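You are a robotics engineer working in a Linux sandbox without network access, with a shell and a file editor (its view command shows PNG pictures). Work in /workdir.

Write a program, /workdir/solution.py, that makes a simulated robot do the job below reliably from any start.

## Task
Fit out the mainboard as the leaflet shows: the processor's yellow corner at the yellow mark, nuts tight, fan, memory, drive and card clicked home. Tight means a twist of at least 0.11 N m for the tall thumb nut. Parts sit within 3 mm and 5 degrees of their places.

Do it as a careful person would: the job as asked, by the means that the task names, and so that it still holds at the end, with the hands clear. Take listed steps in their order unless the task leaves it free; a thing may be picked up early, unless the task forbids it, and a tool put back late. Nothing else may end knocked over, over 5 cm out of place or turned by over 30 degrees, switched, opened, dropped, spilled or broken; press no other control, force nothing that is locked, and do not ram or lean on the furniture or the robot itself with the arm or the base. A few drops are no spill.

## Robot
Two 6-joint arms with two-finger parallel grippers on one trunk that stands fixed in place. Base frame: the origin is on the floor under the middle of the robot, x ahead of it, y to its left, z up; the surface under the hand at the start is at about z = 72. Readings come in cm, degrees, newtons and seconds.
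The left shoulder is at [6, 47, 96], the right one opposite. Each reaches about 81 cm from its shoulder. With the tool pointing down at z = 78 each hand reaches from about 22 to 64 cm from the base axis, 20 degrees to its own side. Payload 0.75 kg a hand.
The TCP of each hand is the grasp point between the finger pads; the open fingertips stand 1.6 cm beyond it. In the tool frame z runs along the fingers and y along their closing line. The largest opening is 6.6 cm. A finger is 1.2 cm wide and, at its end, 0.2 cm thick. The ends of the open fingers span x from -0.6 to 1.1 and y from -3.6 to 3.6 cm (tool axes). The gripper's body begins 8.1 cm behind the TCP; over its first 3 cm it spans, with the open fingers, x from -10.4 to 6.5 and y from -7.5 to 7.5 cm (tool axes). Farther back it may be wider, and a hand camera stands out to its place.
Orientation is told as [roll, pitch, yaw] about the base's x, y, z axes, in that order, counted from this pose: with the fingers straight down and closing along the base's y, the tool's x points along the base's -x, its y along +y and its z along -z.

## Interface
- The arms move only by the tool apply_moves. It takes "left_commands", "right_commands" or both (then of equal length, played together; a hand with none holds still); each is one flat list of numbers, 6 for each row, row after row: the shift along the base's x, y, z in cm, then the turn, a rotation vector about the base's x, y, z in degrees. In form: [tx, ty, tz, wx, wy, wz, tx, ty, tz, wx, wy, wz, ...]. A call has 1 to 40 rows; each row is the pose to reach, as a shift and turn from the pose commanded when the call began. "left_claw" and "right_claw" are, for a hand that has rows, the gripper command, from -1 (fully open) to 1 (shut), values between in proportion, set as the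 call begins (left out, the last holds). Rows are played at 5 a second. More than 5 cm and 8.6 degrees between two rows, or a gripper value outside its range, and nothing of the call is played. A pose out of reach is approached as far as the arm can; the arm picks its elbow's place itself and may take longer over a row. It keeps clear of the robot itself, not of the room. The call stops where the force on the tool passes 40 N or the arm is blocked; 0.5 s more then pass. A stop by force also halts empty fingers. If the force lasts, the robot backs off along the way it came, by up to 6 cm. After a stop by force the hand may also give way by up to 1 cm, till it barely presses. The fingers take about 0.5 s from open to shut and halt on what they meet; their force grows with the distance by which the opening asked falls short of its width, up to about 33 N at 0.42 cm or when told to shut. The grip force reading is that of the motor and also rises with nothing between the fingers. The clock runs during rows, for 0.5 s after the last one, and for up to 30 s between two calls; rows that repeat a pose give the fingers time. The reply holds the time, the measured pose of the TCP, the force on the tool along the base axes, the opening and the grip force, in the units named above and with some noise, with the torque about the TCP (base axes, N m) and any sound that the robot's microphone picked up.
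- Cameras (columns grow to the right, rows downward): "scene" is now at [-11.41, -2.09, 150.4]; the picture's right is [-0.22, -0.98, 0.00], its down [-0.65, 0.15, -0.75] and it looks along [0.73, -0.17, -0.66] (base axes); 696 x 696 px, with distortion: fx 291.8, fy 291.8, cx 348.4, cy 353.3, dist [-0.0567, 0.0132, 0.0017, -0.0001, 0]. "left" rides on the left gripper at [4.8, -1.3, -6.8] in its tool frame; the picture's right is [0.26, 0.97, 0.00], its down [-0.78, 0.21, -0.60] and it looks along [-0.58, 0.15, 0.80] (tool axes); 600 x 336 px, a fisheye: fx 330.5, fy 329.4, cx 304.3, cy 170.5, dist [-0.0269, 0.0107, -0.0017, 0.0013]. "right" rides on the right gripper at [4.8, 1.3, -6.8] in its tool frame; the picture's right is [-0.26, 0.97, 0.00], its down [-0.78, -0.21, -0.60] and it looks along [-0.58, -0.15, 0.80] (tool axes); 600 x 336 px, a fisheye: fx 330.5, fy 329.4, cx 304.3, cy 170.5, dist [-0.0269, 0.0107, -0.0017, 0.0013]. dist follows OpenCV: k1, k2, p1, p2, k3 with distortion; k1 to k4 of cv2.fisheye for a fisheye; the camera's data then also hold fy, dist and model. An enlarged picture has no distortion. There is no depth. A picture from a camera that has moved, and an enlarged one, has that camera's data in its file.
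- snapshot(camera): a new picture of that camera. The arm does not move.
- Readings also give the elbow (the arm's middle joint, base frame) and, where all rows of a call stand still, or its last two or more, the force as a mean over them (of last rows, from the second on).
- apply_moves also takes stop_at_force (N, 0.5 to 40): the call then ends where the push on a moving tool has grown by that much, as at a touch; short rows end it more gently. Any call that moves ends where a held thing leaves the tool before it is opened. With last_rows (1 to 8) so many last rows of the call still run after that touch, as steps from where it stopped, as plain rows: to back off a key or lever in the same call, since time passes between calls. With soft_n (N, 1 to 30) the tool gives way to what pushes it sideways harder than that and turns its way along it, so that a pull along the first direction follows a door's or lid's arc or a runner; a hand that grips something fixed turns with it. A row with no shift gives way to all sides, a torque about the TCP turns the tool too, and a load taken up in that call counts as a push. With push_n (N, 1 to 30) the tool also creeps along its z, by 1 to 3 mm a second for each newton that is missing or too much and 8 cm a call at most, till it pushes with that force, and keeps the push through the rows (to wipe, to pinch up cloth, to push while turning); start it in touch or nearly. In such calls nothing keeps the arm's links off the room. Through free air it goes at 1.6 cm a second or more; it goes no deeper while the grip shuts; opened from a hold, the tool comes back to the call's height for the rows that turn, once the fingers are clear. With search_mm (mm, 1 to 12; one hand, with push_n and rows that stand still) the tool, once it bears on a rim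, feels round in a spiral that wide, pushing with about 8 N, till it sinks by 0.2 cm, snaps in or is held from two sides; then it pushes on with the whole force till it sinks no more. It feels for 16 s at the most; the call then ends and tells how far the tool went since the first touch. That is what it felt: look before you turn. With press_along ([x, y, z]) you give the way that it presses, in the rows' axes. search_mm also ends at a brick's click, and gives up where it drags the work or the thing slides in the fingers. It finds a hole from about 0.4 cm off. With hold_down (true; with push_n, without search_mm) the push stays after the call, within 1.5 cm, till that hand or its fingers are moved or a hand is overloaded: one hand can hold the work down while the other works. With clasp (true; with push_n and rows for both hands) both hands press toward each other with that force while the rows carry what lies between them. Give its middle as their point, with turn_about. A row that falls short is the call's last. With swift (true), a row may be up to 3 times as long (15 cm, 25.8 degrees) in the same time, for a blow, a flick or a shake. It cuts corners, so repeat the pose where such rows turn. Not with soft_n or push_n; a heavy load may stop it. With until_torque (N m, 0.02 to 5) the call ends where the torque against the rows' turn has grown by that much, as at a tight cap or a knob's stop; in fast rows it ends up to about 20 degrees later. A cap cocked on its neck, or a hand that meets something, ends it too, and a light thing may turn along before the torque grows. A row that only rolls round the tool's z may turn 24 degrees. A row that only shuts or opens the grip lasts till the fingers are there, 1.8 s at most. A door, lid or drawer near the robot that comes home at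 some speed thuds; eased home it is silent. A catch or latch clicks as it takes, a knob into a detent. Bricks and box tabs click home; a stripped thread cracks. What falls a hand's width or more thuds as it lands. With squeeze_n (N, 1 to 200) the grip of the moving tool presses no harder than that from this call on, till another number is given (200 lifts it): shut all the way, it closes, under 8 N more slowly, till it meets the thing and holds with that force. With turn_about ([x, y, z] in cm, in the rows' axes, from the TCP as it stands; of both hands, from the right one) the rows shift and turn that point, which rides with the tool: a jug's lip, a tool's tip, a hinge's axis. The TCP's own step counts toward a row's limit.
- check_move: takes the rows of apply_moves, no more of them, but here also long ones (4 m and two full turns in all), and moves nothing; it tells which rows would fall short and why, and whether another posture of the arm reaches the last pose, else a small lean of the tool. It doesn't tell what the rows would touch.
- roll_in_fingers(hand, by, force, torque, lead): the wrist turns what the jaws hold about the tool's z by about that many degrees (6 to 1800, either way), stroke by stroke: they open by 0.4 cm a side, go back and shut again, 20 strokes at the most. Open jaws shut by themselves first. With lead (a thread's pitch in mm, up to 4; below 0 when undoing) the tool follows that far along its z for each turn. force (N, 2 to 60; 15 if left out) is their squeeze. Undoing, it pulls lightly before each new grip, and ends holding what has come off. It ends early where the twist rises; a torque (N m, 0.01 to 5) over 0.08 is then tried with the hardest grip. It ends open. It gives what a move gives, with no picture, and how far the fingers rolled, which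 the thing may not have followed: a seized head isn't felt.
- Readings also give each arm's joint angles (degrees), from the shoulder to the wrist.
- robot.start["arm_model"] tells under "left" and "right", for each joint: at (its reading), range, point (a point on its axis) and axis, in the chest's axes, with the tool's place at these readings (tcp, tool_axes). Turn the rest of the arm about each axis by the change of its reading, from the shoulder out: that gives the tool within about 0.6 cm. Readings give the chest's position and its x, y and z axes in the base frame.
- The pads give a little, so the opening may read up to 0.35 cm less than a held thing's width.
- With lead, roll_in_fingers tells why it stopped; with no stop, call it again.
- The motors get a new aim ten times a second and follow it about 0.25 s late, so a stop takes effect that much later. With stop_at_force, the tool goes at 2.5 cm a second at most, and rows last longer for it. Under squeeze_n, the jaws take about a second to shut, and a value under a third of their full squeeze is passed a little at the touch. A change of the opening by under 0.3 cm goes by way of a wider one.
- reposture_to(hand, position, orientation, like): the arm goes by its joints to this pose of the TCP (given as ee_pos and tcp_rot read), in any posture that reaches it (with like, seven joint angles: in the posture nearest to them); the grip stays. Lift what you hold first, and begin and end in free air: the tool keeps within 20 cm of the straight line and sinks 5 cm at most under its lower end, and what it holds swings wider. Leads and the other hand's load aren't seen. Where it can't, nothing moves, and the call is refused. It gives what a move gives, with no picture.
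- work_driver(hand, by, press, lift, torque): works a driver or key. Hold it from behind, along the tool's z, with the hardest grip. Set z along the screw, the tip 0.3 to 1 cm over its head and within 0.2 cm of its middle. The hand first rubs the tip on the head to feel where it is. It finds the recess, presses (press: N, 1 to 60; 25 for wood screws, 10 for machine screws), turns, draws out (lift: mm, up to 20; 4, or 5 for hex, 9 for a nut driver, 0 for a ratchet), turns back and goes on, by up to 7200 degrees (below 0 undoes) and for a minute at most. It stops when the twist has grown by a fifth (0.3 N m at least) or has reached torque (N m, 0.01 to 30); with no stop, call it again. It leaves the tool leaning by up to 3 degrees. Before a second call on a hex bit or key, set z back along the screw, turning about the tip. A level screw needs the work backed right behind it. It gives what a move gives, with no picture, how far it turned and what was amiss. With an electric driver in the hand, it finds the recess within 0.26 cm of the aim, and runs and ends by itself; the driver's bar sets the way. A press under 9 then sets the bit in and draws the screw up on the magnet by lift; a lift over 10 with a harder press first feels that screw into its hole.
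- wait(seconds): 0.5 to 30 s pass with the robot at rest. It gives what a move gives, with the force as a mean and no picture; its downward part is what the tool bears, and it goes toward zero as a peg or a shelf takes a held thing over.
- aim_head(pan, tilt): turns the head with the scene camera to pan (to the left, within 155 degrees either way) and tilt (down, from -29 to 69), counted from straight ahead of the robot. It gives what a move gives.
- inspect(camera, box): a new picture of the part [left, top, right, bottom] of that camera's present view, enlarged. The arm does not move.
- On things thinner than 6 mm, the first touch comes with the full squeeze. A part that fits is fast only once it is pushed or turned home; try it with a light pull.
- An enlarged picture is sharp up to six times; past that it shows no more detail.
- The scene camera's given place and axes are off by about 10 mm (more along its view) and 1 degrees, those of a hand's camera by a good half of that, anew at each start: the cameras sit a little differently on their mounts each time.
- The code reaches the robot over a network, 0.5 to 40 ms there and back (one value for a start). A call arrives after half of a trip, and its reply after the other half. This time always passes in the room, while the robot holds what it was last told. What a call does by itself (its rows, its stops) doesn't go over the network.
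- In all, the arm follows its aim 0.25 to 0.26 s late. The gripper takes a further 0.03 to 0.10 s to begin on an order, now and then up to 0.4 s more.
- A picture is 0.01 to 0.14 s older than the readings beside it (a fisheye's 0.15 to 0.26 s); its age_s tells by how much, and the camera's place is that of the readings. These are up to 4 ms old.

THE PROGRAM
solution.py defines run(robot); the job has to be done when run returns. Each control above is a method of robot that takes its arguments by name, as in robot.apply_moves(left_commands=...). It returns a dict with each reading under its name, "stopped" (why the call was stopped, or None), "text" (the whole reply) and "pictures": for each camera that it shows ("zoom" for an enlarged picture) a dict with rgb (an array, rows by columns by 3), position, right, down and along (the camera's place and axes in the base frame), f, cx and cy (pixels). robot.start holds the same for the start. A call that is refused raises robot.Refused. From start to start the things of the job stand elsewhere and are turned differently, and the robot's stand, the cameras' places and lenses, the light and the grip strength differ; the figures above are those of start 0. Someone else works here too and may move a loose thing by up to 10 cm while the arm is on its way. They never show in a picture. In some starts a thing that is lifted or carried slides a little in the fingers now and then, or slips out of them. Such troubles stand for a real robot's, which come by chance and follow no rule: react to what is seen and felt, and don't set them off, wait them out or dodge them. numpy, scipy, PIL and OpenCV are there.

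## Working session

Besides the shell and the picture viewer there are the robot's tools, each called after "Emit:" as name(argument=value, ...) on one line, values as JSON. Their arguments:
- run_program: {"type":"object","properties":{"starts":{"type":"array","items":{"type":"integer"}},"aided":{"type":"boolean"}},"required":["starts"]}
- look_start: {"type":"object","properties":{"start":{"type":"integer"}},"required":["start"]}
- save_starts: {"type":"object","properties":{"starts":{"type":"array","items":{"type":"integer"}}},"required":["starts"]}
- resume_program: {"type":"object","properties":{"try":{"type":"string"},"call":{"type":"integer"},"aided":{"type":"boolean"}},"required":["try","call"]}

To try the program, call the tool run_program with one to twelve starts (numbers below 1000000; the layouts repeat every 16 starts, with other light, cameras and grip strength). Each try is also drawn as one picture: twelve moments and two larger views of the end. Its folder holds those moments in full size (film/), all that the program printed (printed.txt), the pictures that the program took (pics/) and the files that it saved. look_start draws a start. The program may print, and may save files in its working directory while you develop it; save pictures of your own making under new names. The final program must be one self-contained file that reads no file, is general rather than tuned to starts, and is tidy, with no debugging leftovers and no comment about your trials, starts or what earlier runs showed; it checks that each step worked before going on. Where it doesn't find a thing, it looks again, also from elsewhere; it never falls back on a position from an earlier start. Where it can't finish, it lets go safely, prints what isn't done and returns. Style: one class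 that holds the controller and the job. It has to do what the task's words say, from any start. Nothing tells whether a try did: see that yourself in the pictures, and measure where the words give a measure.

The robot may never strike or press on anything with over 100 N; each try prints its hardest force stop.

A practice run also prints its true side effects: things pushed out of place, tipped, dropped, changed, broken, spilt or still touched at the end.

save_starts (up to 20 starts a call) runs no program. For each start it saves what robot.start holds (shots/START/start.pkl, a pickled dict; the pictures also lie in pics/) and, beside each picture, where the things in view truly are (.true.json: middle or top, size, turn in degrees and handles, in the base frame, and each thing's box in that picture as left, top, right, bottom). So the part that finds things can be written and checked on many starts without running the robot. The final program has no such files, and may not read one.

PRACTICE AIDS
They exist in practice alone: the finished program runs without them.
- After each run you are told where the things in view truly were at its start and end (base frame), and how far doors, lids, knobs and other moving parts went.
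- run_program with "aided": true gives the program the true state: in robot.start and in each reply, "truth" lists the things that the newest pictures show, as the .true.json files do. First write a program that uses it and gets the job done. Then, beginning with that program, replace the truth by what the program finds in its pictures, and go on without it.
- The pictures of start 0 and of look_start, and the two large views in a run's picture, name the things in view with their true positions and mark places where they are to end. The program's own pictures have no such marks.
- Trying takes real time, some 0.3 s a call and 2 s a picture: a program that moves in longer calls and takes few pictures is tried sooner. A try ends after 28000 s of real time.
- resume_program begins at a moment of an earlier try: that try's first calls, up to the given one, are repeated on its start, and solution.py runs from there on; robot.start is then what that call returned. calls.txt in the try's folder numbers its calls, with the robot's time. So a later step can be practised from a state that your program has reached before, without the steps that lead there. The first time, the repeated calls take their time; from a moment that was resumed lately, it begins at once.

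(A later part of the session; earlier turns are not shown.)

```bash
cd /workdir; cat src/f_*.py
```

```text
# ---------------------------------------------------------------- the controller and the job

# What keeps the joints from their aims: their sag and their dead bands (degrees), the arm's weight and a load (N).
LAG = np.r_[0, -.7, np.zeros(4), .14, 1.2, .3, .08, .16, .11, 4, 0]
LAG_DOUBT = np.r_[.03, .5, .3, .3, .3, .05, .04, .15, .07, .04, .05, .04, 2, 0]
LAG_DRIFT = np.r_[.04, .35, .2, .2, .2, .05, .02, .12, .04, .02, .02, .02, 0, 0]
LAG_NOISE = np.array([.07, .2, .12, .12, .12, .15])
LOAD = 13
STIFFNESS = np.array([3.2, 4.5, 4.5, 1, 1, .3])
DETOUR = 4
# What is unknown of each arm: its base's pose, its joints' zeros, its camera's mount, and a rest that varies with posture.
BASE, ZEROS, MOUNT_ERROR, REST = (slice(k, k + 6) for k in (0, 6, 12, 18))
ERRORS = np.r_[1.2, 1.2, 1.2, .2, .2, 1.2, 1.5, 1, 1, 3, 2, 3, .4, .4, .8, .6, .6, .6, .07, .07, .07, .2, .2, .2]


class Fitter:
    """Fits out the mainboard. It works in the mainboard's frame, and learns each arm's errors from its pictures."""

    def __init__(self, robot):
        self.robot, self.reply = robot, robot.start
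        self.scene, self.base, self.snaps, self.move = None, np.eye(4), 0, None
        self.board, self.kit, self.room = shape(mainboard()), shape(kit_board()), shape(surroundings(), 50)
        self.bench = [(self.board, np.eye(4)), (self.kit, np.eye(4))]
        self.kinds = parts()
        self.things = [Record(kind=kind, form=kind.form, pose=None, near=kind.home[:3, 3], grip=None, done=False)
                       for kind in self.kinds for _ in kind.places]
        chest = pose(self.reply['chest position'], np.transpose(self.reply['chest axes']))
        self.left, self.right = self.hands = [self.new_hand(side, chest) for side in ('left', 'right')]

    def new_hand(self, side, chest):
        arm, camera = arm_of(self.reply['arm_model'][side], chest), view_of(self.reply['pictures'][side])
        tool = self.read_tool(side)
        return Record(side=side, arm=arm, camera=camera, mount=inv(tool) @ camera.pose, aim=tool,
                      q=inverse(arm, tool)[0], row=None, lag=LAG.copy(), lag_doubt=np.diag(LAG_DOUBT ** 2),
                      gap=OPEN, grasp=None, held=None, source=None, error=np.zeros(24), doubt=np.diag(ERRORS ** 2), seen_at=np.zeros(6))

    # ------------------------------------------------------------ where the hands are

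    def read_tool(self, side):
        turn = Rotation.from_euler('xyz', self.reply[side + '_tcp_rot'], degrees=True).as_matrix()
        return pose(self.reply[side + '_ee_pos'], turn @ DOWN)

    def tool(self, hand, q=None, error=None):
        """The true pose of the tool at the given (or present) joint readings."""
        q, error = hand.q if q is None else q, hand.error if error is None else error
        return offset(error[BASE]) @ self.base @ nudge(forward(hand.arm, q + error[ZEROS])[0], error[REST])

    def joints(self, hand, T):
        """The joint readings at which the tool truly is at T, and the room that the arm has there."""
        flange = nudge(inv(offset(hand.error[BASE]) @ self.base) @ T, -hand.error[REST])
        return inverse(hand.arm, flange, hand.error[ZEROS])

    def eye(self, hand, error=None):
        """The pose of the hand's camera in the tool's frame."""
        return hand.mount @ offset((hand.error if error is None else error)[MOUNT_ERROR])

    # ------------------------------------------------------------ moving

    def spaced(self, hand, path, scale):
        """Rows of joint aims, with more put in where a step would be too long."""
        rows = []
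        for start, end in zip([hand.row, *path], path):
            step = step_to(forward(hand.arm, end)[0], forward(hand.arm, start)[0]) / scale
            rows.extend(np.linspace(start, end, int(max(np.linalg.norm(step[:3]) / 4.7, np.linalg.norm(step[3:]) / 8.3)) + 2)[1:])
        return rows

    def command(self, paths, **options):
        """Plays rows of joint aims for one hand or both; tells why they were stopped, if they were."""
        paths = [(hand, self.spaced(hand, path, 3 if 'swift' in options else 1)) for hand, path in paths]
        length = max(len(path) for _, path in paths)
        for first in range(0, length, 40):
            for hand, path in paths:
                aims = [forward(hand.arm, path[min(k, len(path) - 1)])[0] for k in range(first, min(first + 40, length))]
                options[hand.side + '_commands'] = np.ravel([step_to(T, hand.aim) for T in aims]).tolist()
                options[hand.side + '_claw'] = 1 - 2 * hand.gap / OPEN
                hand.aim, hand.row = aims[-1], path[-1]
            self.take_in(self.robot.apply_moves(**options))
            stopped = self.reply['stopped'] or 'out of reach' in self.reply['text'] and 'out of reach'
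            if stopped or 'push_n' in options:
                for hand, _ in paths:
                    self.take_over(hand)
            if stopped:
                return stopped

    def take_in(self, reply):
        self.reply, self.snaps = reply, self.snaps + ('snap' in reply['text'].partition('heard:')[2])
        for hand in self.hands:
            q = np.array(reply[hand.side + '_joint angles'])[JOINTS]
            rest = reply[hand.side + '_ee_pos'] - forward(hand.arm, q)[0][:3, 3]
            hand.q = q + np.linalg.pinv(jacobian(hand.arm, q)[:3], 0.15) @ rest

    def take_over(self, hand):
        """Sets the commanded pose anew, to the one at which the arm rests where it is."""
        hand.row, before = self.aim_for(hand, hand.q), hand.q
        hand.aim = forward(hand.arm, hand.row)[0]
        turn = Rotation.from_matrix(hand.aim[:3, :3] @ DOWN).as_euler('xyz', degrees=True)
        self.take_in(self.robot.reposture_to(hand=hand.side, position=hand.aim[:3, 3].tolist(), orientation=turn.tolist(),
                                             like=self.reply[hand.side + '_joint angles']))
        self.say('took over', hand.q - before)  #DEV

    def lag_terms(self, hand, q, heading):
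        """How each cause of lag adds to the lead that the joints need at q, going the way of heading."""
        lift = jacobian(hand.arm, q)[2] / (100 * DEG * STIFFNESS)
        return np.c_[np.eye(6), np.diag(heading * np.ones(6)), lift, lift]

    def aim_for(self, hand, q, heading=0):
        return q + self.lag_terms(hand, q, heading) @ hand.lag

    def lead_rows(self, hand, path, exact):
        """Rows that draw the joints along a path in spite of their lag; exact ones take up the slack first."""
        steps = np.diff([hand.q, *path], axis=0)
        headings = np.sign(steps) * (np.abs(steps).sum(0) / 0.1).clip(0, 1)
        rows = [self.aim_for(hand, q, heading) for q, heading in zip(path, headings)]
        before = [self.aim_for(hand, hand.q, headings[0])] * exact
        return before + rows + rows[-1:] * 3, headings[-1]

    def follow(self, hand, path, exact=False):
        """Moves through free air along joint rows, comes to rest with the joints unloaded, and learns their lag."""
        rows, heading = self.lead_rows(hand, path, exact)
        drift = np.abs(path[-1] - hand.q).max() / 60 + 0.01
        stopped = self.command([(hand, rows + [self.aim_for(hand, path[-1])])])
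        if stopped:
            raise RuntimeError(stopped)
        hand.lag_doubt += np.diag(LAG_DRIFT ** 2) * drift
        terms = self.lag_terms(hand, path[-1], heading)
        noise = np.diag((LAG_NOISE * (1 if exact else 2)) ** 2 + 100 * (np.abs(heading) < 1))
        gain = hand.lag_doubt @ terms.T @ inv(terms @ hand.lag_doubt @ terms.T + noise)
        hand.lag = hand.lag + gain @ (path[-1] - hand.q)
        hand.lag_doubt = hand.lag_doubt - gain @ terms @ hand.lag_doubt
        self.say('    follow', int(exact), len(path), 'miss', place(self.tool(hand), TIP) - place(self.tool(hand, path[-1]), TIP), 'dq', hand.q - path[-1], heading.round(1), 'lag', hand.lag[[1, 2, 3, 4, 7, 8, 12]])  #DEV

    def straight(self, hand, goal, speed, start=None):
        """Joint rows for a straight line of the tool, at a speed in cm a second."""
        start = self.tool(hand) if start is None else start
        step = step_to(goal, start)
        count = int(max(np.linalg.norm(step[:3]) * 5 / speed, np.linalg.norm(step[3:]) / 6)) + 1
        return self.joints(hand, np.array([nudge(start, step * (k + 1) / count) for k in range(count)]))[0]

    def slide(self, hand, goal, speed=4):
        return self.follow(hand, self.straight(hand, goal, speed), exact=speed < 10)

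    def come_down(self, hand, goal, point, within):
        """Lowers the tool to a pose, again if need be, till a point of it is within bounds along the axes of approach."""
        axes = approach(goal)
        for _ in range(4):
            if (self.tool(hand) - goal)[:3, 3] @ axes[:, 2] < 0.2:
                self.slide(hand, shifted(goal, 0.7 * axes[:, 2]))
            self.slide(hand, goal)
            miss = np.linalg.norm((place(goal, point) - place(self.tool(hand), point)) @ axes / within)
            if miss < 1:
                break
        return miss

    def sweep(self, hand, start, end):
        """Joint rows between two postures, as few as the limits on a row allow."""
        for count in range(int(np.abs(end - start).max() / 12) + 1, 200):
            path = np.linspace(start, end, count + 1)
            poses = [forward(hand.arm, q)[0] for q in path]
            steps = np.array([step_to(b, a) for a, b in zip(poses, poses[1:])])
            if np.linalg.norm(steps[:, :3], axis=1).max() < 3.2 and np.linalg.norm(steps[:, 3:], axis=1).max() < 7:
                return path[1:]

    def standing(self, but=None):
        """The shapes and poses of all that stands on the table."""
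        return self.bench + [(thing.form, thing.pose) for thing in self.things if thing.pose is not None and thing is not but]

    def clearance(self, points, but=None, wide=1.0):
        return min(distance(self.room, np.eye(4), points, min(wide, 1.5)),
                   *(distance(form, T, points, wide) for form, T in self.standing(but)))

    def body(self, hand):
        """Points on the gripper and on what it holds, in the tool's frame."""
        points = gripper_points(self.opening(hand))
        return points if hand.held is None else np.r_[points, place(hand.held.grip, hand.held.kind.skin)]

    def raised(self, hand, T, rise):
        """T raised, and drawn toward the shoulder as far as the arm needs."""
        inward, ways = unit((place(self.base, hand.arm.shoulder) - T[:3, 3]) * [1, 1, 0]), np.arange(0, 15, .25)
        tries = np.array([shifted(T, max(rise, 0) * Z + way * inward) for way in ways])
        room = np.minimum(self.joints(hand, tries)[1], min(self.joints(hand, T)[1], 10))
        return tries[np.argmax(room + 9 * room.clip(None, 0) - ways)]

    def route(self, hand, goal):
        """Joint rows to a pose, as low as keeps the gripper and its load clear on the way."""
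        start, body, best = self.tool(hand), self.body(hand), None
        wanted = min(1.2, *(0.8 * self.clearance(place(T, body), wide=2.5) for T in (start, goal)))
        for level in sorted({T[2, 3] + rise for T in (start, goal) for rise in (0, 3, 6, 10, 15)}):
            up, over = (self.raised(hand, T, level - T[2, 3]) for T in (start, goal))
            path = list(self.sweep(hand, *self.joints(hand, np.array([up, over]))[0]))
            if level > start[2, 3]:
                path = [*self.straight(hand, up, 12), *path]
            if level > goal[2, 3]:
                path = [*path, *self.straight(hand, goal, 12, over)]
            clear = min(self.clearance(place(self.tool(hand, q), body), wide=2.5) for q in path)
            if best is None or clear > best[0]:
                best = clear, np.array(path)
            if clear >= wanted:
                break
        return best[1]

    def parking(self, hand):
        return self.base @ pose(hand.arm.shoulder + [19, 0, 4], DOWN)

    def park(self, *hands):
        self.command([(hand, self.route(hand, self.parking(hand))) for hand in hands])

    def travel(self, hand, goal):
        """Goes to a pose in free air, after the other hand has made room."""
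        other = self.other(hand)
        if other.held is None and np.linalg.norm(step_to(self.tool(other), self.parking(other))[:3]) > 8:
            self.park(other)
        return self.follow(hand, self.route(hand, goal))

    def other(self, hand):
        return self.left if hand is self.right else self.right

    # ------------------------------------------------------------ seeing

    def picture(self, hand, points=None):
        """A picture from a hand's camera, enlarged about the given points, with the camera's pose as known."""
        hand.camera.pose = self.tool(hand) @ self.eye(hand)
        if points is None:
            view = view_of(self.robot.snapshot(camera=hand.side)['pictures'][hand.side])
        else:
            view = view_of(self.robot.inspect(camera=hand.side, box=frame(hand.camera, points))['pictures']['zoom'])
        view.pose, view.gain = hand.camera.pose, hand.camera.gain
        return view

    def learn(self, hand, where, find):
        """Corrects the arm's errors from a shape that is found in a picture, and whose pose there depends on them."""
        prior = where(hand.error)
        slopes = np.transpose([step_to(where(hand.error + 0.01 * e), prior) / 0.01 for e in np.eye(24)])
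        cov = slopes @ hand.doubt @ slopes.T + spread(0.01, 0.05)
        found = find(prior, cov)
        self.say('learn', round(found.support, 2), round(found.seen), step_to(found.pose, prior))  #DEV
        if found.support < 0.5:
            return False
        gain = hand.doubt @ slopes.T @ inv(cov)
        for _ in range(3):
            hand.error = hand.error + gain @ step_to(found.pose, where(hand.error)) * 0.97
        hand.doubt = hand.doubt - gain @ (cov - found.cov) @ gain.T
        return True

    def find_fingers(self, hand, views):
        """Learns how the camera sits on the hand from the pose of the open fingers that suits all the views best."""
        jaws, backdrop = shape(fingers(OPEN)), [(shape([box(500, 500, (60, 61), WHITE)], 1000), np.eye(4))]
        for view in views:
            view.pose = hand.mount

        def find(prior, cov):
            guesses = [fit(view, jaws, prior, cov, backdrop, 6).pose for view in views]
            rounds = [[refine(view, jaws, guess, prior, cov, backdrop, (3, 2)) for view in views] for guess in guesses]
            return max(max(rounds, key=lambda fits: sum(f.support for f in fits)), key=lambda f: f.support)

        return self.learn(hand, lambda error: hand.mount @ inv(self.eye(hand, error)), find)

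    def look(self, hand, points=None):
        """Takes a picture and, if the mainboard is in it, sharpens what is known of the hand's pose."""
        view = self.picture(hand, points)
        kept = np.exp(-np.abs(hand.q - hand.seen_at).max() / 25 - 0.05)
        fading = np.r_[np.ones(18), np.full(6, kept)]
        hand.error, hand.seen_at = hand.error * fading, hand.q
        hand.doubt = hand.doubt * np.outer(fading, fading) + np.diag((1 - fading ** 2) * ERRORS ** 2)
        jaws, view.placed = shape(fingers(self.opening(hand))), False
        view.jaws = jaws, self.tool(hand)
        others = self.in_the_way(view)
        edges = outline(view, self.board, np.eye(4), others, count=200)
        if (np.abs(edges.points[:, :2]).max(1) < 11).sum() * edges.gap > 1000:
            for _ in range(2):
                view.placed = self.learn(hand, lambda error: view.pose @ inv(self.tool(hand, None, error) @ self.eye(hand, error)),
                                         lambda prior, cov: fit(view, self.board, prior, cov, others))
                if view.placed:
                    break
                hand.doubt[REST, REST] += spread(0.3, 1)
        view.pose = hand.camera.pose = self.tool(hand) @ self.eye(hand)
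        view.jaws = jaws, self.tool(hand)
        balance(view, self.bench, self.in_the_way(view))
        hand.camera.gain = view.gain
        return view

    def vantage(self, hand, target, away, twist=0):
        """A pose from which the hand's camera sees a point from about so far away, or None."""
        eye, out = self.eye(hand)[:3, 3], target - place(self.base, hand.arm.shoulder)
        poses, costs = [], []
        for lean in (0, 15, 30, 45):
            for roll in (0, -30, 30, -60, 60):
                turn = pose(turn=np.arctan2(out[1], out[0]) / DEG * Z) @ pose(turn=-lean * Y) @ pose(turn=DOWN)
                turn = turn @ pose(turn=(twist + roll) * Z)
                for extra in (0, 4, 8, 14):
                    poses.append(shifted(turn, target - place(turn, eye + unit(TIP + X - eye) * (away + extra))))
                    costs.append(lean / 30 + abs(roll) / 30 + extra / 4)
        costs, body = costs + self.reach_cost(hand, np.array(poses)), self.body(hand)
        return next((poses[k] for k in np.argsort(costs)
                     if np.isfinite(costs[k]) and self.clearance(place(poses[k], body)) > 2.9), None)

    def calibrate(self, hand):
        """Looks at the fingers, and at the mainboard from several sides, till the arm's errors are known."""
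        views, seen = [view_of(self.robot.start['pictures'][hand.side]), self.picture(hand)], 0
        for twist, away in ((-50, 24), (50, 19), (0, 21), (-80, 20), (80, 23)):
            self.travel(hand, self.vantage(hand, BOARD_TOP * Z, away, twist))
            if views and self.find_fingers(hand, views + [self.picture(hand)]):
                views = []
            seen += not views and self.look(hand).placed
            if seen == 2:
                return
        raise RuntimeError(f"the {hand.side} camera doesn't find the mainboard")

    def opening(self, hand):
        return hand.gap if hand.held is None else self.reply[hand.side + '_finger_gap']

    def holder(self, thing):
        return next((hand for hand in self.hands if hand.held is thing), None)

    def pose_of(self, thing):
        holder = self.holder(thing)
        return thing.pose if holder is None else self.tool(holder) @ thing.grip

    def in_the_way(self, view, but=None):
        """The shapes that may hide something in a view."""
        found = [(thing.form, self.pose_of(thing)) for thing in self.things if thing is not but]
        found += [(shape(gripper(self.opening(hand)), 9), self.tool(hand)) for hand in self.hands
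                  if hand.held and view.pose is not hand.camera.pose]
        found = [(form, T) for form, T in found
                 if T is not None and in_picture(view, project(view, place(T, form.corners)), -20).any()]
        return found + ([view.jaws] if view.jaws else [])

    # ------------------------------------------------------------ finding the mainboard and the parts

    def scene_view(self, middle):
        """An enlarged picture from the head of the region round a point."""
        box = frame(self.scene, middle + [(x, y, z) for x, y in square(16, 17) for z in (-1, 3)])
        view = view_of(self.robot.inspect(camera='scene', box=box)['pictures']['zoom'])
        view.pose, view.gain, view.middle = self.scene.pose, self.scene.gain, middle
        return view

    def find_board(self):
        """Sets up the mainboard's frame from the head's pictures, and gives the pictures."""
        for pan in (None, 0, -25, 25):
            if pan is not None:
                self.take_in(self.robot.aim_head(pan=pan, tilt=50))
            self.scene = view_of(self.robot.snapshot(camera='scene')['pictures']['scene'])
            found = search(self.scene, self.board, [0 * Z], 360, np.array([45, 0, TABLE + KIT_TOP]), 40)
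            self.say('board', found.score)  #DEV
            if found.score > 0.15:
                break
        else:
            raise RuntimeError("the mainboard isn't in sight")
        given, bench, cov, views = self.scene.pose, shape(mainboard() + kit_board()), spread(1, 1.5), []
        for middle in REGIONS:
            self.scene.pose = inv(found.pose) @ self.scene.pose
            views.append(self.scene_view(middle))
            found = fit(views[-1], bench, np.eye(4), cov)
            cov = found.cov
        self.scene.pose = inv(found.pose) @ self.scene.pose
        level = pose(turn=step_to(given, self.scene.pose)[5] * Z)
        ray = -place(level, self.scene.pose[:3, 3])
        self.base = inv(shifted(level, given[:3, 3] + ray * (TABLE - given[2, 3]) / ray[2]))
        for view in views:
            view.pose = self.scene.pose
        return views

    def lookouts(self, near, views):
        """Ever more pictures in which a thing may be: the given ones, one round where it was, and some from the hands."""
        yield from sorted(views, key=lambda view: np.linalg.norm(view.middle - near))
        yield self.scene_view(near)
        for middle in (near, *(region - 6 * X for region in REGIONS)):
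            hand = min(self.hands, key=lambda hand: np.linalg.norm(place(self.base, hand.arm.shoulder) - middle))
            hand.gap, outlook = OPEN, self.vantage(hand, middle, 32)
            if outlook is not None:
                self.travel(hand, outlook)
                yield Record(**vars(self.look(hand)), middle=middle)

    def come_to_rest(self, thing, T, view):
        """Settles how far from the camera a thing is: it stands in a holder or rests on what is under it."""
        ray = place(T, thing.form.centre) - view.pose[:3, 3]
        low = shifted(T, ray * (KIT_TOP - T[2, 3]) / ray[2])
        if T[2, 2] > 0.99 and np.linalg.norm(HOLDERS - low[:2, 3], axis=1).min() < 0.6:
            return pose(low[:3, 3], step_to(T, np.eye(4))[5] * Z)
        return lower_along(thing.form, T, ray, height_map(self.standing(thing)))

    def find(self, thing, views):
        """Looks for a thing in one picture after another."""
        for view in self.lookouts(thing.near, views):
            for turns, period in thing.kind.rests:
                found = search(view, thing.form, turns, period, view.middle, 20, self.in_the_way(view, thing))
                self.say('search', thing.kind.name, view.middle, len(turns), round(float(found.score), 2))  #DEV
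                if found.score > 0.2:
                    thing.pose = self.come_to_rest(thing, found.pose, view)
                    self.say('found', thing.pose[:3, 3], step_to(thing.pose, np.eye(4))[3:])  #DEV
                    return
        raise RuntimeError(f"a {thing.kind.name} isn't in sight")

    def survey(self, views):
        """Finds the parts that have yet to be fitted, and checks those that were found before."""
        for view in views:
            balance(view, self.bench, self.in_the_way(view))
        self.scene.gain = views[0].gain
        loose = [thing for thing in self.things if not thing.done]
        for thing in loose:
            if thing.pose is not None:
                thing.near = np.r_[thing.pose[:2, 3], KIT_TOP]
                view = min(views, key=lambda view: np.linalg.norm(view.middle - thing.near))
                found = judge(view, thing.form, thing.pose, spread(0.4, 1), spread(0.6, 8), self.in_the_way(view, thing))
                thing.pose = self.come_to_rest(thing, found.pose, view) if found.score > 0.2 else None
        for thing in loose:
            if thing.pose is None:
                self.find(thing, views)
```

```bash
cd /workdir; sed -n 1,260p src/g_*.py
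```

```text
    # ------------------------------------------------------------ planning

    def reach_cost(self, hand, T):
        """What it costs the arm to work at tool poses and just above them; infinite where it can't."""
        room = np.minimum(self.joints(hand, T)[1], self.joints(hand, shifted(T, 4 * Z))[1])
        return np.where((room > 3) & (T[..., 2, 2] < -0.5), (12 / room.clip(3)) ** 2, np.inf)

    def crowding(self, T, gap, but):
        """What it costs that the gripper is near other things at T; infinite where it would touch them."""
        clear = self.clearance(place(shifted(T, 0.4 * Z), gripper_points(gap)), but)
        return 0.1 / clear if clear > 0.15 else np.inf

    def ways(self, hand, thing, at, skew=0):
        """For each grasp of a thing at a pose: its least cost, and the thing's like pose and the skew that go with it."""
        kind = thing.kind
        choices = [(T, angle) for T in at @ kind.turns for angle in np.unique(np.linspace(-skew, skew, 5))]
        tools = np.array([T @ pose(turn=angle * Z) for T, angle in choices]) @ np.array([g.pose for g in kind.grasps])[:, None]
        costs = self.reach_cost(hand, tools) + [abs(angle) / 3 for _, angle in choices]
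        costs[np.abs(tools[..., 2, 1]) > 0.55] = np.inf
        best = np.zeros(len(costs), int)
        for g, row in enumerate(costs):
            for best[g] in np.argsort(row)[:np.isfinite(row).sum()]:
                row[best[g]] += self.crowding(tools[g, best[g]], kind.grasps[g].gap, thing)
                if np.isfinite(row[best[g]]):
                    break
        return Record(cost=costs[np.arange(len(costs)), best] + [g.cost for g in kind.grasps], choice=[choices[k] for k in best])

    def free_spots(self, thing):
        """Upright poses on the blue board or the pedestal where a thing has room, the handiest for both arms first."""
        kind, heights = thing.kind, height_map(self.standing(thing))
        spots = np.array([PEDESTAL] + [(x, y) for x in np.arange(-13, 10) for y in np.arange(-30, 31)])
        middle = height_at(heights, spots[:, None] + square(.7, .7))
        level = middle.max(1)
        firm = (middle.min(1) == level) & ((np.abs(level - KIT_TOP) < 0.01) | (np.arange(len(spots)) == 0))
        shoulders = np.array([place(self.base, hand.arm.shoulder)[:2] for hand in self.hands])
        order = np.argsort(np.linalg.norm(spots[:, None] - shoulders, axis=2).max(1))
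        turns = np.array([pose(turn=yaw * Z) for yaw in np.arange(0, 360 / len(kind.turns), 15)])
        poses = np.array([pose((*spots[k], level[k])) for k in order if firm[k]])[:, None] @ turns
        low, high = kind.form.low.min(0) - 0.6, kind.form.high.max(0) + 0.6
        foot = np.array([(x, y, 0, 1) for x in np.linspace(low[0], high[0], 12) for y in np.linspace(low[1], high[1], 12)])
        under = height_at(heights, np.einsum('syij,fj->syfi', poses[..., :2, :], foot)).max(-1)
        return poses[under < poses[..., 2, 3] + 0.01][:200000 // (len(kind.turns) * len(kind.grasps))]

    def by_way_of_the_table(self, thing, take, give, limit):
        """The best move that sets a thing down where it can be taken up in a better way, if it costs less than limit."""
        kind, spots = thing.kind, self.free_spots(thing)
        if not len(spots):
            return None
        tools = (spots[:, None] @ kind.turns)[:, :, None] @ np.array([grasp.pose for grasp in kind.grasps])
        there = np.stack([self.reach_cost(hand, tools) for hand in self.hands], 1)
        ease = 0.7 * np.array([grasp.cost for grasp in kind.grasps])
        legs = [(there + np.array([way.cost - less for way in ways])[:, None]).reshape(len(spots), -1)
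                for ways, less in ((take, ease), (give, 0))]
        total = legs[0].min(1) + legs[1].min(1) + DETOUR
        for k in np.argsort(total)[:min(300, (total < limit).sum())]:
            picks = [np.unravel_index(leg[k].argmin(), there.shape[1:]) for leg in legs]
            if np.isfinite(sum(self.crowding(tools[k, t, g], kind.grasps[g].gap, thing) for _, t, g in picks)):
                h, t, g = picks[0]
                return Record(cost=total[k], h=h, g=g, to=spots[k] @ kind.turns[t], last=False, meeting=None)

    def meeting(self, grasps):
        """Where the left and the right hand can both hold a thing with these grasps: its pose and the cost."""
        axes = np.array([grasp.pose[:3, 2] for grasp in grasps])
        down, across = unit(axes[0] + axes[1]), unit(axes[0] - axes[1])
        upright = inv(pose(grasps[0].pose[:3, 3], np.c_[np.cross(across, down), -across, -down]))
        poses = np.array([self.base @ pose((x, y, TABLE + 19), yaw * Z) @ pose(turn=-lean * Y) @ upright
                          for x in (28, 33, 38) for y in (-8, 0, 8) for yaw in (-25, 0, 25) for lean in (0, 15)])
        costs = sum(self.reach_cost(hand, poses @ grasp.pose) + self.reach_cost(hand, poses @ grasp.pose @ pose(-8 * Z))
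                    for hand, grasp in zip(self.hands, grasps)) / 2
        return poses[costs.argmin()], costs.min()

    def from_hand_to_hand(self, thing, take, give, limit):
        """The best move in which one hand passes a thing to the other, if it costs less than limit."""
        grasps = thing.kind.grasps
        jaws = {gap: shape(gripper(gap), 9) for gap in {size for grasp in grasps for size in (grasp.width, grasp.gap)}}
        total, best = np.array([take[h].cost[:, None] + give[1 - h].cost for h in (0, 1)]) + DETOUR + 2, None
        for h, g, second in zip(*np.unravel_index(np.argsort(total, None), total.shape)):
            if not total[h, g, second] < limit:
                break
            pair = grasps[g], grasps[second]
            if 0.35 > pair[0].pose[:3, 2] @ pair[1].pose[:3, 2] > -0.35 and all(
                    apart(jaws[a.width], a.pose, place(b.pose @ pose(-back * Z), gripper_points(size))) > 0.4
                    for a, b in (pair, pair[::-1]) for size, back in ((b.width, 0), (b.gap, 0), (b.gap, 1.5))):
                meeting, cost = self.meeting(pair[::1 - 2 * h])
                if total[h, g, second] + cost < limit:
                    limit = total[h, g, second] + cost - 0.5
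                    best = Record(cost=limit + 0.5, h=h, g=g, to=give[1 - h].choice[second][0], last=True,
                                  meeting=meeting, regrasp=pair[1])
        return best

    def plan(self, thing, goal):
        """The next move of a thing: straight to its goal, from hand to hand, or by way of the table."""
        kind = thing.kind
        take = [self.ways(hand, thing, thing.pose, kind.skew) for hand in self.hands]
        give = [self.ways(hand, thing, goal) for hand in self.hands]
        cost = np.array([a.cost + b.cost for a, b in zip(take, give)]) - [grasp.cost for grasp in kind.grasps]
        h, g = np.unravel_index(np.where(np.isnan(cost), np.inf, cost).argmin(), cost.shape)
        move = Record(cost=cost[h, g], h=h, g=g, to=give[h].choice[g][0], last=True, meeting=None)
        if kind.stands and move.cost > DETOUR:
            move = self.by_way_of_the_table(thing, take, give, move.cost) or move
        if move.cost > 3 * DETOUR:
            move = self.from_hand_to_hand(thing, take, give, move.cost) or move
        move.thing, move.hand, move.grasp = thing, self.hands[move.h], kind.grasps[move.g]
        thing.pose, move.skew = take[move.h].choice[move.g]
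        return move

    # ------------------------------------------------------------ taking and putting

    def sight(self, hand, thing, shift, turn, margin=None):
        """Looks at a thing and corrects its pose, which is known to about so many cm and degrees unless it was disturbed."""
        corners = place(self.pose_of(thing), thing.kind.skin)
        view = self.look(hand, margin and (corners[:, None] + margin * np.r_[np.eye(3), -np.eye(3)]).reshape(-1, 3))
        prior, holder, tool = self.pose_of(thing), self.holder(thing), self.tool(hand)
        if holder is hand:
            covs = [spread_about(place(tool, TIP), prior, tool, [a, .05, a], [1, b, 1]) for a, b in ((shift, turn), (.6, 12))]
        else:
            covs = [spread_about(corners.mean(0), prior, np.eye(4), a, b) for a, b in ((shift, turn), (.5 + shift, 8))]
        found = judge(view, thing.form, prior, *covs, self.bench + self.in_the_way(view, thing))
        self.say('sight', thing.kind.name, view.placed, found.rival, found.count, step_to(found.pose, prior))  #DEV
        self.show(view, thing, found.pose, prior)  #DEV
        if found.support < (0.3 if holder else 0.4):
            raise RuntimeError(f"the {thing.kind.name} isn't where it was")
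        if holder:
            thing.grip = inv(self.tool(holder)) @ found.pose
        else:
            thing.pose = found.pose
        return step_to(found.pose @ pose(thing.form.centre), prior @ pose(thing.form.centre))

    def set_gap(self, hand, gap):
        hand.gap = gap
        self.command([(hand, [hand.row])])

    def set_load(self, hand, thing):
        hand.held = thing
        hand.lag[LOAD], hand.lag_doubt[LOAD], hand.lag_doubt[:, LOAD] = 0, 0, 0
        if thing:
            hand.lag[LOAD], hand.lag_doubt[LOAD, LOAD] = thing.kind.weight, (0.5 * thing.kind.weight) ** 2

    def grips(self, hand):
        return 0.8 * hand.grasp.width - 0.15 < self.reply[hand.side + '_finger_gap'] < hand.grasp.width + 0.4

    def over(self, thing, tool, more):
        """The tool's pose, drawn back till the fingertips clear a thing by so much."""
        up = approach(tool)[:, 2]
        near = place(self.pose_of(thing), thing.kind.skin) - place(tool, TIP)
        return shifted(tool, up * ((near @ up)[np.abs(near @ approach(tool)[:, 0]) < 3].max(initial=0) + more))

    def close_on(self, hand, thing, grasp, skew=0):
        """Brings the open fingers down round a thing, looking on the way, and shuts them."""
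        def target():
            return self.pose_of(thing) @ pose(turn=skew * Z) @ grasp.pose

        self.come_down(hand, self.over(thing, target(), 0.6), TIP, (.3, .3, 1))
        self.sight(hand, thing, .15, 1, 2)
        miss = self.come_down(hand, target(), TIP, (.2, min(.2, (grasp.gap - grasp.width) / 4), min(.3, thing.form.high[:, 2].max() / 3)))
        self.say('at grasp', step_to(target(), self.tool(hand)))  #DEV
        if miss > 3:
            raise RuntimeError(f"the fingers don't get round the {thing.kind.name}")
        self.set_gap(hand, 0)
        self.say('gap', self.reply[hand.side + '_finger_gap'], self.reply[hand.side + '_grip_force'])  #DEV
        if not self.grips(hand):
            raise RuntimeError(f'the fingers missed the {thing.kind.name}')
        tip = pose(TIP)
        free = step_to(inv(self.tool(hand)) @ target() @ tip, tip) * [1, 0, 1, 0, 1, 0]
        return nudge(tip, free) @ inv(grasp.pose @ tip)

    def pick(self, move, goal):
        """Takes up a thing, unless a closer look shows it at its goal already, or calls for a new plan."""
        hand, thing = move.hand, move.thing
        hand.grasp, hand.gap = move.grasp, OPEN if move.skew else move.grasp.gap
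        self.travel(hand, self.over(thing, thing.pose @ pose(turn=move.skew * Z) @ move.grasp.pose, 2.6))
        level = np.abs(thing.pose[2, :3]).max() > 0.9995
        change = self.sight(hand, thing, .5, (1, 1, 2) if level else 4)
        if self.sits(thing, goal) and not thing.kind.clicks:
            thing.done, thing.pose = True, goal
        if thing.done or np.linalg.norm(change[:3]) > 1.5 or np.linalg.norm(change[3:]) > 6:
            return
        thing.grip = self.close_on(hand, thing, move.grasp, move.skew)
        hand.source, thing.pose = self.tool(hand) @ thing.grip, None
        self.set_load(hand, thing)
        self.slide(hand, shifted(self.tool(hand), 2.5 * Z))
        self.sight(hand, thing, .1, 1, 2)

    def hand_over(self, move):
        """Passes the held thing to the other hand, in free air."""
        giver, taker, thing = move.hand, self.other(move.hand), move.thing
        taker.grasp, taker.gap = move.regrasp, move.regrasp.gap
        self.travel(giver, move.meeting @ inv(thing.grip))
        self.sight(giver, thing, .1, 1)
        self.travel(taker, self.pose_of(thing) @ move.regrasp.pose @ pose(-8 * Z))
        self.sight(taker, thing, .6, 3)
        self.slide(taker, self.over(thing, self.pose_of(thing) @ move.regrasp.pose, 2.5), 8)
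        self.sight(taker, thing, .25, 2)
        thing.grip, taker.source = self.close_on(taker, thing, move.regrasp), thing.kind.home
        self.set_load(giver, None)
        self.set_load(taker, thing)
        self.set_gap(giver, move.grasp.gap)
        self.slide(giver, self.tool(giver) @ pose(-8 * Z), 6)
        self.park(giver)
        self.sight(taker, thing, .15, 2)

    def bear_down(self, hand, to, force):
        """Lowers the held thing toward a pose and presses it down with about that force."""
        path, count = self.straight(hand, to @ inv(hand.held.grip), 2), int(force / 5) + 1
        tip = forward(hand.arm, path[-1])[0][:3, :3] @ TIP
        lead = (lever(tip) @ jacobian(hand.arm, path[-1]))[2] * -force / (100 * DEG * STIFFNESS)
        rows = self.lead_rows(hand, path, True)[0][:-3]
        rows += [rows[-1] + lead * (k + 1) / count for k in range(count)]
        self.press(hand, rows + rows[-1:] * 2)
        self.say('down', force, step_to(to, self.pose_of(hand.held)), self.reply[hand.side + '_force'])  #DEV

    def feel_in(self, hand, force):
        """Feels round for the place right under the held thing, and pushes it in."""
        down = inv(offset(hand.error[BASE]) @ self.base)[:3, :3] @ -Z
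        self.press(hand, [hand.row] * 3, push_n=force, search_mm=4, press_along=down.tolist())

    def doubt_board(self, shift):
        """Allows for the mainboard having slid by about so much."""
        for hand in self.hands:
            hand.doubt[BASE, BASE] += spread((1, 1, 0), (0, 0, 3)) * shift ** 2

    def press(self, hand, rows, **options):
        """Plays rows in touch with the mainboard."""
        self.command([(hand, rows)], **options)
        self.doubt_board(0.2 if options else 0.03)
        if not self.grips(hand):
            raise RuntimeError('the fingers lost their hold')

    def relax(self, hand):
        self.command([(hand, np.linspace(hand.row, self.aim_for(hand, hand.q), 4)[1:])])

    def line_up(self, hand, to, height):
        """Brings the held thing right above a pose."""
        thing = hand.held
        self.travel(hand, shifted(to, (height + 2) * Z) @ inv(thing.grip))
        self.sight(hand, thing, .08, 1, 3)
        self.come_down(hand, shifted(to, (height + 0.8) * Z) @ inv(thing.grip), thing.grip[:3, 3], (.3, .3, .6))
        self.sight(hand, thing, .06, .7, 2)
        self.say('settled', step_to(shifted(to, (height + .8) * Z), self.pose_of(thing)))  #DEV

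    def let_go(self, hand):
        thing = hand.held
        self.relax(hand)
        thing.pose = self.pose_of(thing)
        self.set_load(hand, None)
        self.set_gap(hand, hand.grasp.gap)
        self.slide(hand, self.over(thing, self.tool(hand), 1))

    def sits(self, thing, goal):
        """Whether a thing is seen to be down in its place."""
        off = min((step_to(self.pose_of(thing) @ turn, goal) for turn in thing.kind.turns), key=lambda step: abs(step[5]))
        if np.hypot(*off[:2]) < 2: self.say('sits', off)  #DEV
        return np.hypot(*off[:2]) < 0.17 and off[2] < 0.55 * thing.kind.entry and np.hypot(*off[3:5]) < 3.5 and (
            abs(off[5]) < 3 or len(thing.kind.turns) > 4)

    def click_home(self, hand, goal):
        """Presses the held thing down ever harder till it is heard to snap in."""
        thing, snaps = hand.held, self.snaps
        self.bear_down(hand, goal, 1)
```

```bash
cd /workdir; sed -n 260,500p src/g_*.py
```

```text
        self.bear_down(hand, goal, 1)
        for force in (8, 15, 22):
            if self.snaps == snaps and force == 15 and self.pose_of(thing)[2, 3] > goal[2, 3] + 0.35:
                self.feel_in(hand, 10)
            if self.snaps == snaps:
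                here = self.pose_of(thing)
                self.bear_down(hand, shifted(here, min(goal[2, 3] - here[2, 3], 0) * Z), force)
        return self.snaps > snaps

    def lay_in(self, hand, goal):
        """Lowers the held thing into its place, and feels for the place if the thing stays on its rim."""
        thing = hand.held
        self.bear_down(hand, goal, 1)
        for feel in (True, False):
            self.relax(hand)
            self.sight(hand, thing, .08, 1, 3)
            if self.sits(thing, goal):
                return True
            if feel:
                self.feel_in(hand, 6)

    def put(self, hand, move):
        """Sets the held thing down as planned, and tells whether it is now in its place."""
        thing, kind = move.thing, move.thing.kind
        self.line_up(hand, move.to, kind.entry if move.last else 0.1)
        checkpoint(self, 'lined')  #DEV
        if not move.last:
            self.bear_down(hand, move.to, 1)
        elif not (self.click_home if kind.clicks else self.lay_in)(hand, move.to):
            raise RuntimeError(f"the {kind.name} doesn't go home")
        thing.done = move.last and kind.clicks
        self.let_go(hand)
        self.sight(hand, thing, .15, 1.5, 2)
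        if thing.done: self.sits(thing, move.to)  #DEV
        if thing.done or move.last and self.sits(thing, move.to):
            thing.done, thing.pose = True, move.to

    def put_back(self, hand):
        """Returns the held thing to where it came from."""
        self.travel(hand, shifted(hand.source, 2.5 * Z) @ inv(hand.held.grip))
        self.bear_down(hand, hand.source, 1)
        self.let_go(hand)

    # ------------------------------------------------------------ screwing

    def stance(self, thing, height, span):
        """How best to pinch a nut at a height and roll by the span either way, clear of the heatsink."""
        rolls = np.array([pose(turn=angle * Z) for angle in np.linspace(-span, span, 3 + span // 16)]) @ pose(-PINCH)
        angles = np.array([(way, lean, roll) for lean in range(0, 39, 3) for way in range(0, 360 if lean else 1, 15)
                           for roll in range(0, 360, 12)])
        poses, lean = np.tile(np.eye(4), (len(angles), 1, 1)), angles[:, 1]
        poses[:, :3, :3] = Rotation.from_euler('ZYZ', angles, degrees=True).as_matrix() @ DOWN
        poses[:, :3, 3] = thing.pose[:3, 3] + np.outer(height - lean / 90, Z)
        costs = np.array([np.where(np.abs(self.joints(hand, poses)[0][:, 5]) + span < 172, 2 * self.reach_cost(hand, poses), np.inf)
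                          + 1.5 * (hand is not self.move.hand) for hand in self.hands])
        costs += (lean / 15) ** 2 + 20 * poses[:, 2, 1] ** 2 * (span < 90) + 150 / span
        costs += 99 * (lean < getattr(self, 'least_lean', 0))  #DEV
        for h, k in zip(*np.unravel_index(np.argsort(costs, None)[:np.isfinite(costs).sum()], costs.shape)):
            if self.clearance(np.concatenate([place(T, gripper_points(NUT_GAP)) for T in poses[k] @ rolls]), thing) > 0.2:
                self.say('stance', span, self.hands[h].side, angles[k], round(costs[h, k], 1), self.joints(self.hands[h], poses[k])[0].round())  #DEV
                return Record(cost=costs[h, k], hand=self.hands[h], pose=poses[k] @ pose(-PINCH), span=span, lean=lean[k])
        return Record(cost=np.inf)

    def swivel(self, hand, centre, angle, step=24):
        """Rolls the last joint to an angle, while the wrist keeps the fingers round the upright through a point."""
        path = np.tile(hand.q, (int(abs(angle - hand.q[5]) / step) + 2, 1))
        path[:, 5] = np.linspace(hand.q[5], angle, len(path))
        for q in path:
            T = self.tool(hand, q)
            slopes = (lever(T[:3, :3] @ PINCH) @ jacobian(hand.arm, q))[:2, 3:5]
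            q[3:5] += np.linalg.solve(slopes, (centre - place(T, PINCH))[:2])
        rows = [np.r_[hand.row[:3], row[3:]] for row in self.lead_rows(hand, path, False)[0]]
        self.command([(hand, rows[:1] * (2 * (hand.gap > 0)) + rows[1:-3])], swift=True)

    def feel_centre(self, hand, centre):
        """A nut's centre, corrected by where the fingers that are shut on it have gone."""
        if not 1.25 < self.reply[hand.side + '_finger_gap'] < 2.15:
            raise RuntimeError('the fingers slid off the nut')
        across = unit(self.tool(hand)[:3, 1] * [1, 1, 0])
        return centre + 0.7 * across * ((place(self.tool(hand), PINCH) - centre) @ across)

    def strokes(self, thing, height, spans, angle, step):
        """Turns a nut by an angle, in strokes of the handiest of the spans and by so many degrees a row.

        For each stroke it gives the hand's roll, how far a free nut follows that, and the twist at the end."""
        stance = min((self.stance(thing, height, span) for span in spans), key=lambda stance: stance.cost)
        if np.isinf(stance.cost):
            raise RuntimeError('no hand can turn the nut')
        hand, centre, count = stance.hand, place(stance.pose, PINCH), int(np.ceil(angle / 2 / stance.span))
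        self.move.hand, hand.gap, middle = hand, NUT_GAP, self.joints(hand, stance.pose)[0][5]
        self.travel(hand, shifted(stance.pose, 3 * Z))
        self.look(hand, centre + [(x, y, -3) for x, y in square(5, 5)])
        self.come_down(hand, stance.pose, PINCH, (.2, .2, .3))
        for _ in range(count):
            hand.gap = NUT_GAP
            self.swivel(hand, centre, middle - hand.arm.sense * angle / count / 2)
            astray = centre - place(self.tool(hand), PINCH)
            if np.linalg.norm(astray) > 0.35:
                self.come_down(hand, shifted(self.tool(hand), astray), PINCH, (.2, .2, .3))
            self.set_gap(hand, 0)
            centre = self.feel_centre(hand, centre)
            self.swivel(hand, centre, middle + hand.arm.sense * angle / count / 2, step)
            twist = -self.read_tool(hand.side)[:3, 2] @ self.reply[hand.side + '_wrist_torque']
            prying = 0.022 * self.reply[hand.side + '_grip_force'] * np.sin(stance.lean * DEG) ** 2
            self.say('stroke', round(angle / count), 'twist', round(twist, 3), round(prying, 3), 'astray', astray, place(self.tool(hand), PINCH) - centre, centre - place(stance.pose, PINCH), self.reply[hand.side + '_finger_gap'], self.reply[hand.side + '_grip_force'], self.nut_truth(thing) if stance.span < 30 else '')  #DEV
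            yield angle / count, angle / count * np.cos(stance.lean * DEG), twist - prying
            centre = self.feel_centre(hand, centre)

    def leave_nut(self, thing):
        hand = self.move.hand
        self.set_gap(hand, NUT_GAP)
        self.doubt_board(0.12)
        self.slide(hand, shifted(self.tool(hand), max(thing.pose[2, 3] + 5 - place(self.tool(hand), TIP)[2], 0.5) * Z))

    def screw_down(self, thing):
        """Runs a nut down by its top in long strokes; then, with a deeper grip and short ones, till the twist shows it tight."""
        if getattr(self, 'no_screw', 0): return  #DEV
        standing, rolled, turned, twists, tight = thing.pose, 0, 0, [], False
        thing.pose = shifted(standing, -SCREW_TRAVEL * Z)
        for _ in range(7):
            try:
                if rolled < RUN_DOWN - 100:
                    for roll, turn, _ in self.strokes(thing, 3.2, (161, 70, 40, 20), RUN_DOWN - rolled, 24):
                        rolled, turned = rolled + roll, turned + turn
                    self.leave_nut(thing)
                for roll, turn, twist in self.strokes(thing, 2.5, (20,), 640, 7):
                    turned, twists = turned + turn, twists[-7:] + [twist]
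                    tight = turned > RUN_DOWN + 520 + 2000 * (1 - turn / roll) and np.mean(twists) > TIGHT
                    if tight or turned > RUN_DOWN + 950:
                        break
            except Exception as mishap:
                print(f'Tightening a nut: {mishap}')
                self.say('MISHAP', mishap if isinstance(mishap, RuntimeError) else traceback.format_exc())  #DEV
                self.take_over(self.move.hand)
            self.leave_nut(thing)
            if tight or turned > RUN_DOWN + 950:
                break
            if turned < 700:
                thing.done, thing.pose = False, standing
                self.travel(self.move.hand, self.vantage(self.move.hand, place(standing, 2 * Z), 14))
                self.sight(self.move.hand, thing, .3, 1, 2)
                thing.done, thing.pose = True, shifted(standing, -SCREW_TRAVEL * Z)
        self.say('tight', tight, turned, np.round(twists, 2))  #DEV
        if not tight:
            print("The twist doesn't show for sure that a nut is tight.")

    # ------------------------------------------------------------ the job

    def recover(self, patient):
        """Gets the hands clear after a mishap. Unless it is patient with a thing that is still held, it looks round anew."""
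        for hand in self.hands:
            self.take_over(hand)
            if hand.held and not self.grips(hand):
                hand.held.near = np.r_[self.pose_of(hand.held)[:2, 3], KIT_TOP]
                self.set_load(hand, None)
            if hand.gap == 0 and not hand.held:
                self.set_gap(hand, hand.grasp.gap)
            if self.clearance(place(self.tool(hand), self.body(hand))) < 1.5:
                self.slide(hand, self.raised(hand, self.tool(hand), 2.5))
        holder = next((hand for hand in self.hands if hand.held), None)
        if holder and not patient:
            self.put_back(holder)
        if not (holder and patient):
            self.park(*self.hands)
            self.survey([self.scene_view(middle) for middle in REGIONS])

    def advance(self, kind, goal):
        """Makes the next move that brings a part of this kind to its place."""
        if not any(hand.held for hand in self.hands):
            self.move = min((self.plan(thing, goal) for thing in self.things if thing.kind is kind and not thing.done),
                            key=lambda move: move.cost)
            self.say('PLAN', kind.name, self.move.hand.side, round(self.move.cost, 1), 'pitch', self.move.grasp.pitch, self.move.grasp.shift, 'skew', self.move.skew, self.move.last, self.move.meeting is not None and (self.move.regrasp.pitch, self.move.regrasp.shift))  #DEV
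            if np.isinf(self.move.cost):
                raise RuntimeError(f'no hand can get at the {kind.name}')
            self.pick(self.move, goal)
        if self.move.hand.held and self.move.meeting is not None:
            self.hand_over(self.move)
        if self.holder(self.move.thing):
            self.put(self.holder(self.move.thing), self.move)

    def install(self, kind, goal):
        """Brings a part of this kind to its place, trying again after mishaps."""
        mishaps, self.move = 0, None
        for _ in range(12):
            try:
                self.advance(kind, goal)
                if self.move.thing.done and kind.name == 'nut':
                    checkpoint(self, 'screw')  #DEV
                    self.screw_down(self.move.thing)
            except Exception as mishap:
                mishaps += 1
                print(f'Fitting the {kind.name}: {mishap}')
                self.say('MISHAP', mishap if isinstance(mishap, RuntimeError) else traceback.format_exc()); assert mishaps < 7  #DEV
                self.recover(patient=mishaps % 3 > 0)
            if self.move and self.move.thing.done:
                return
        raise RuntimeError(f"the {kind.name} can't be fitted")

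    def prepare(self):
        for hand in self.hands:
            self.take_over(hand)
        self.command([(hand, self.sweep(hand, hand.q, self.joints(hand, self.parking(hand))[0])) for hand in self.hands])
        self.survey(self.find_board())
        for hand in self.hands[::-1]:
            self.calibrate(hand)

    def fit_out(self):
        for kind in self.kinds:
            for goal in kind.places:
                if any(thing.done and thing.kind is kind and np.linalg.norm((thing.pose - goal)[:2, 3]) < 1 for thing in self.things): continue  #DEV
                if kind.name not in getattr(self, 'only', [kind.name]): continue  #DEV
                checkpoint(self, kind.name)  #DEV
                self.install(kind, goal)

    def withdraw(self):
        """Sets down whatever is still held, and takes both hands away."""
        for hand in self.hands:
            try:
                if hand.held:
                    self.take_over(hand)
                    self.put_back(hand)
                self.set_gap(hand, max(hand.gap, hand.grasp.gap if hand.grasp else OPEN))
                self.park(hand)
            except Exception as mishap:
                print(f'Withdrawing the {hand.side} hand: {mishap}')

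    def run(self):
        try:
            self.prepare()
            self.fit_out()
        except Exception as failure:
            print(f'Giving up: {failure}')
            self.say(traceback.format_exc())  #DEV
        self.withdraw()
        missing = [thing.kind.name for thing in self.things if not thing.done]
        print('Not fitted: ' + ', '.join(missing) if missing else 'All parts are fitted.')
```

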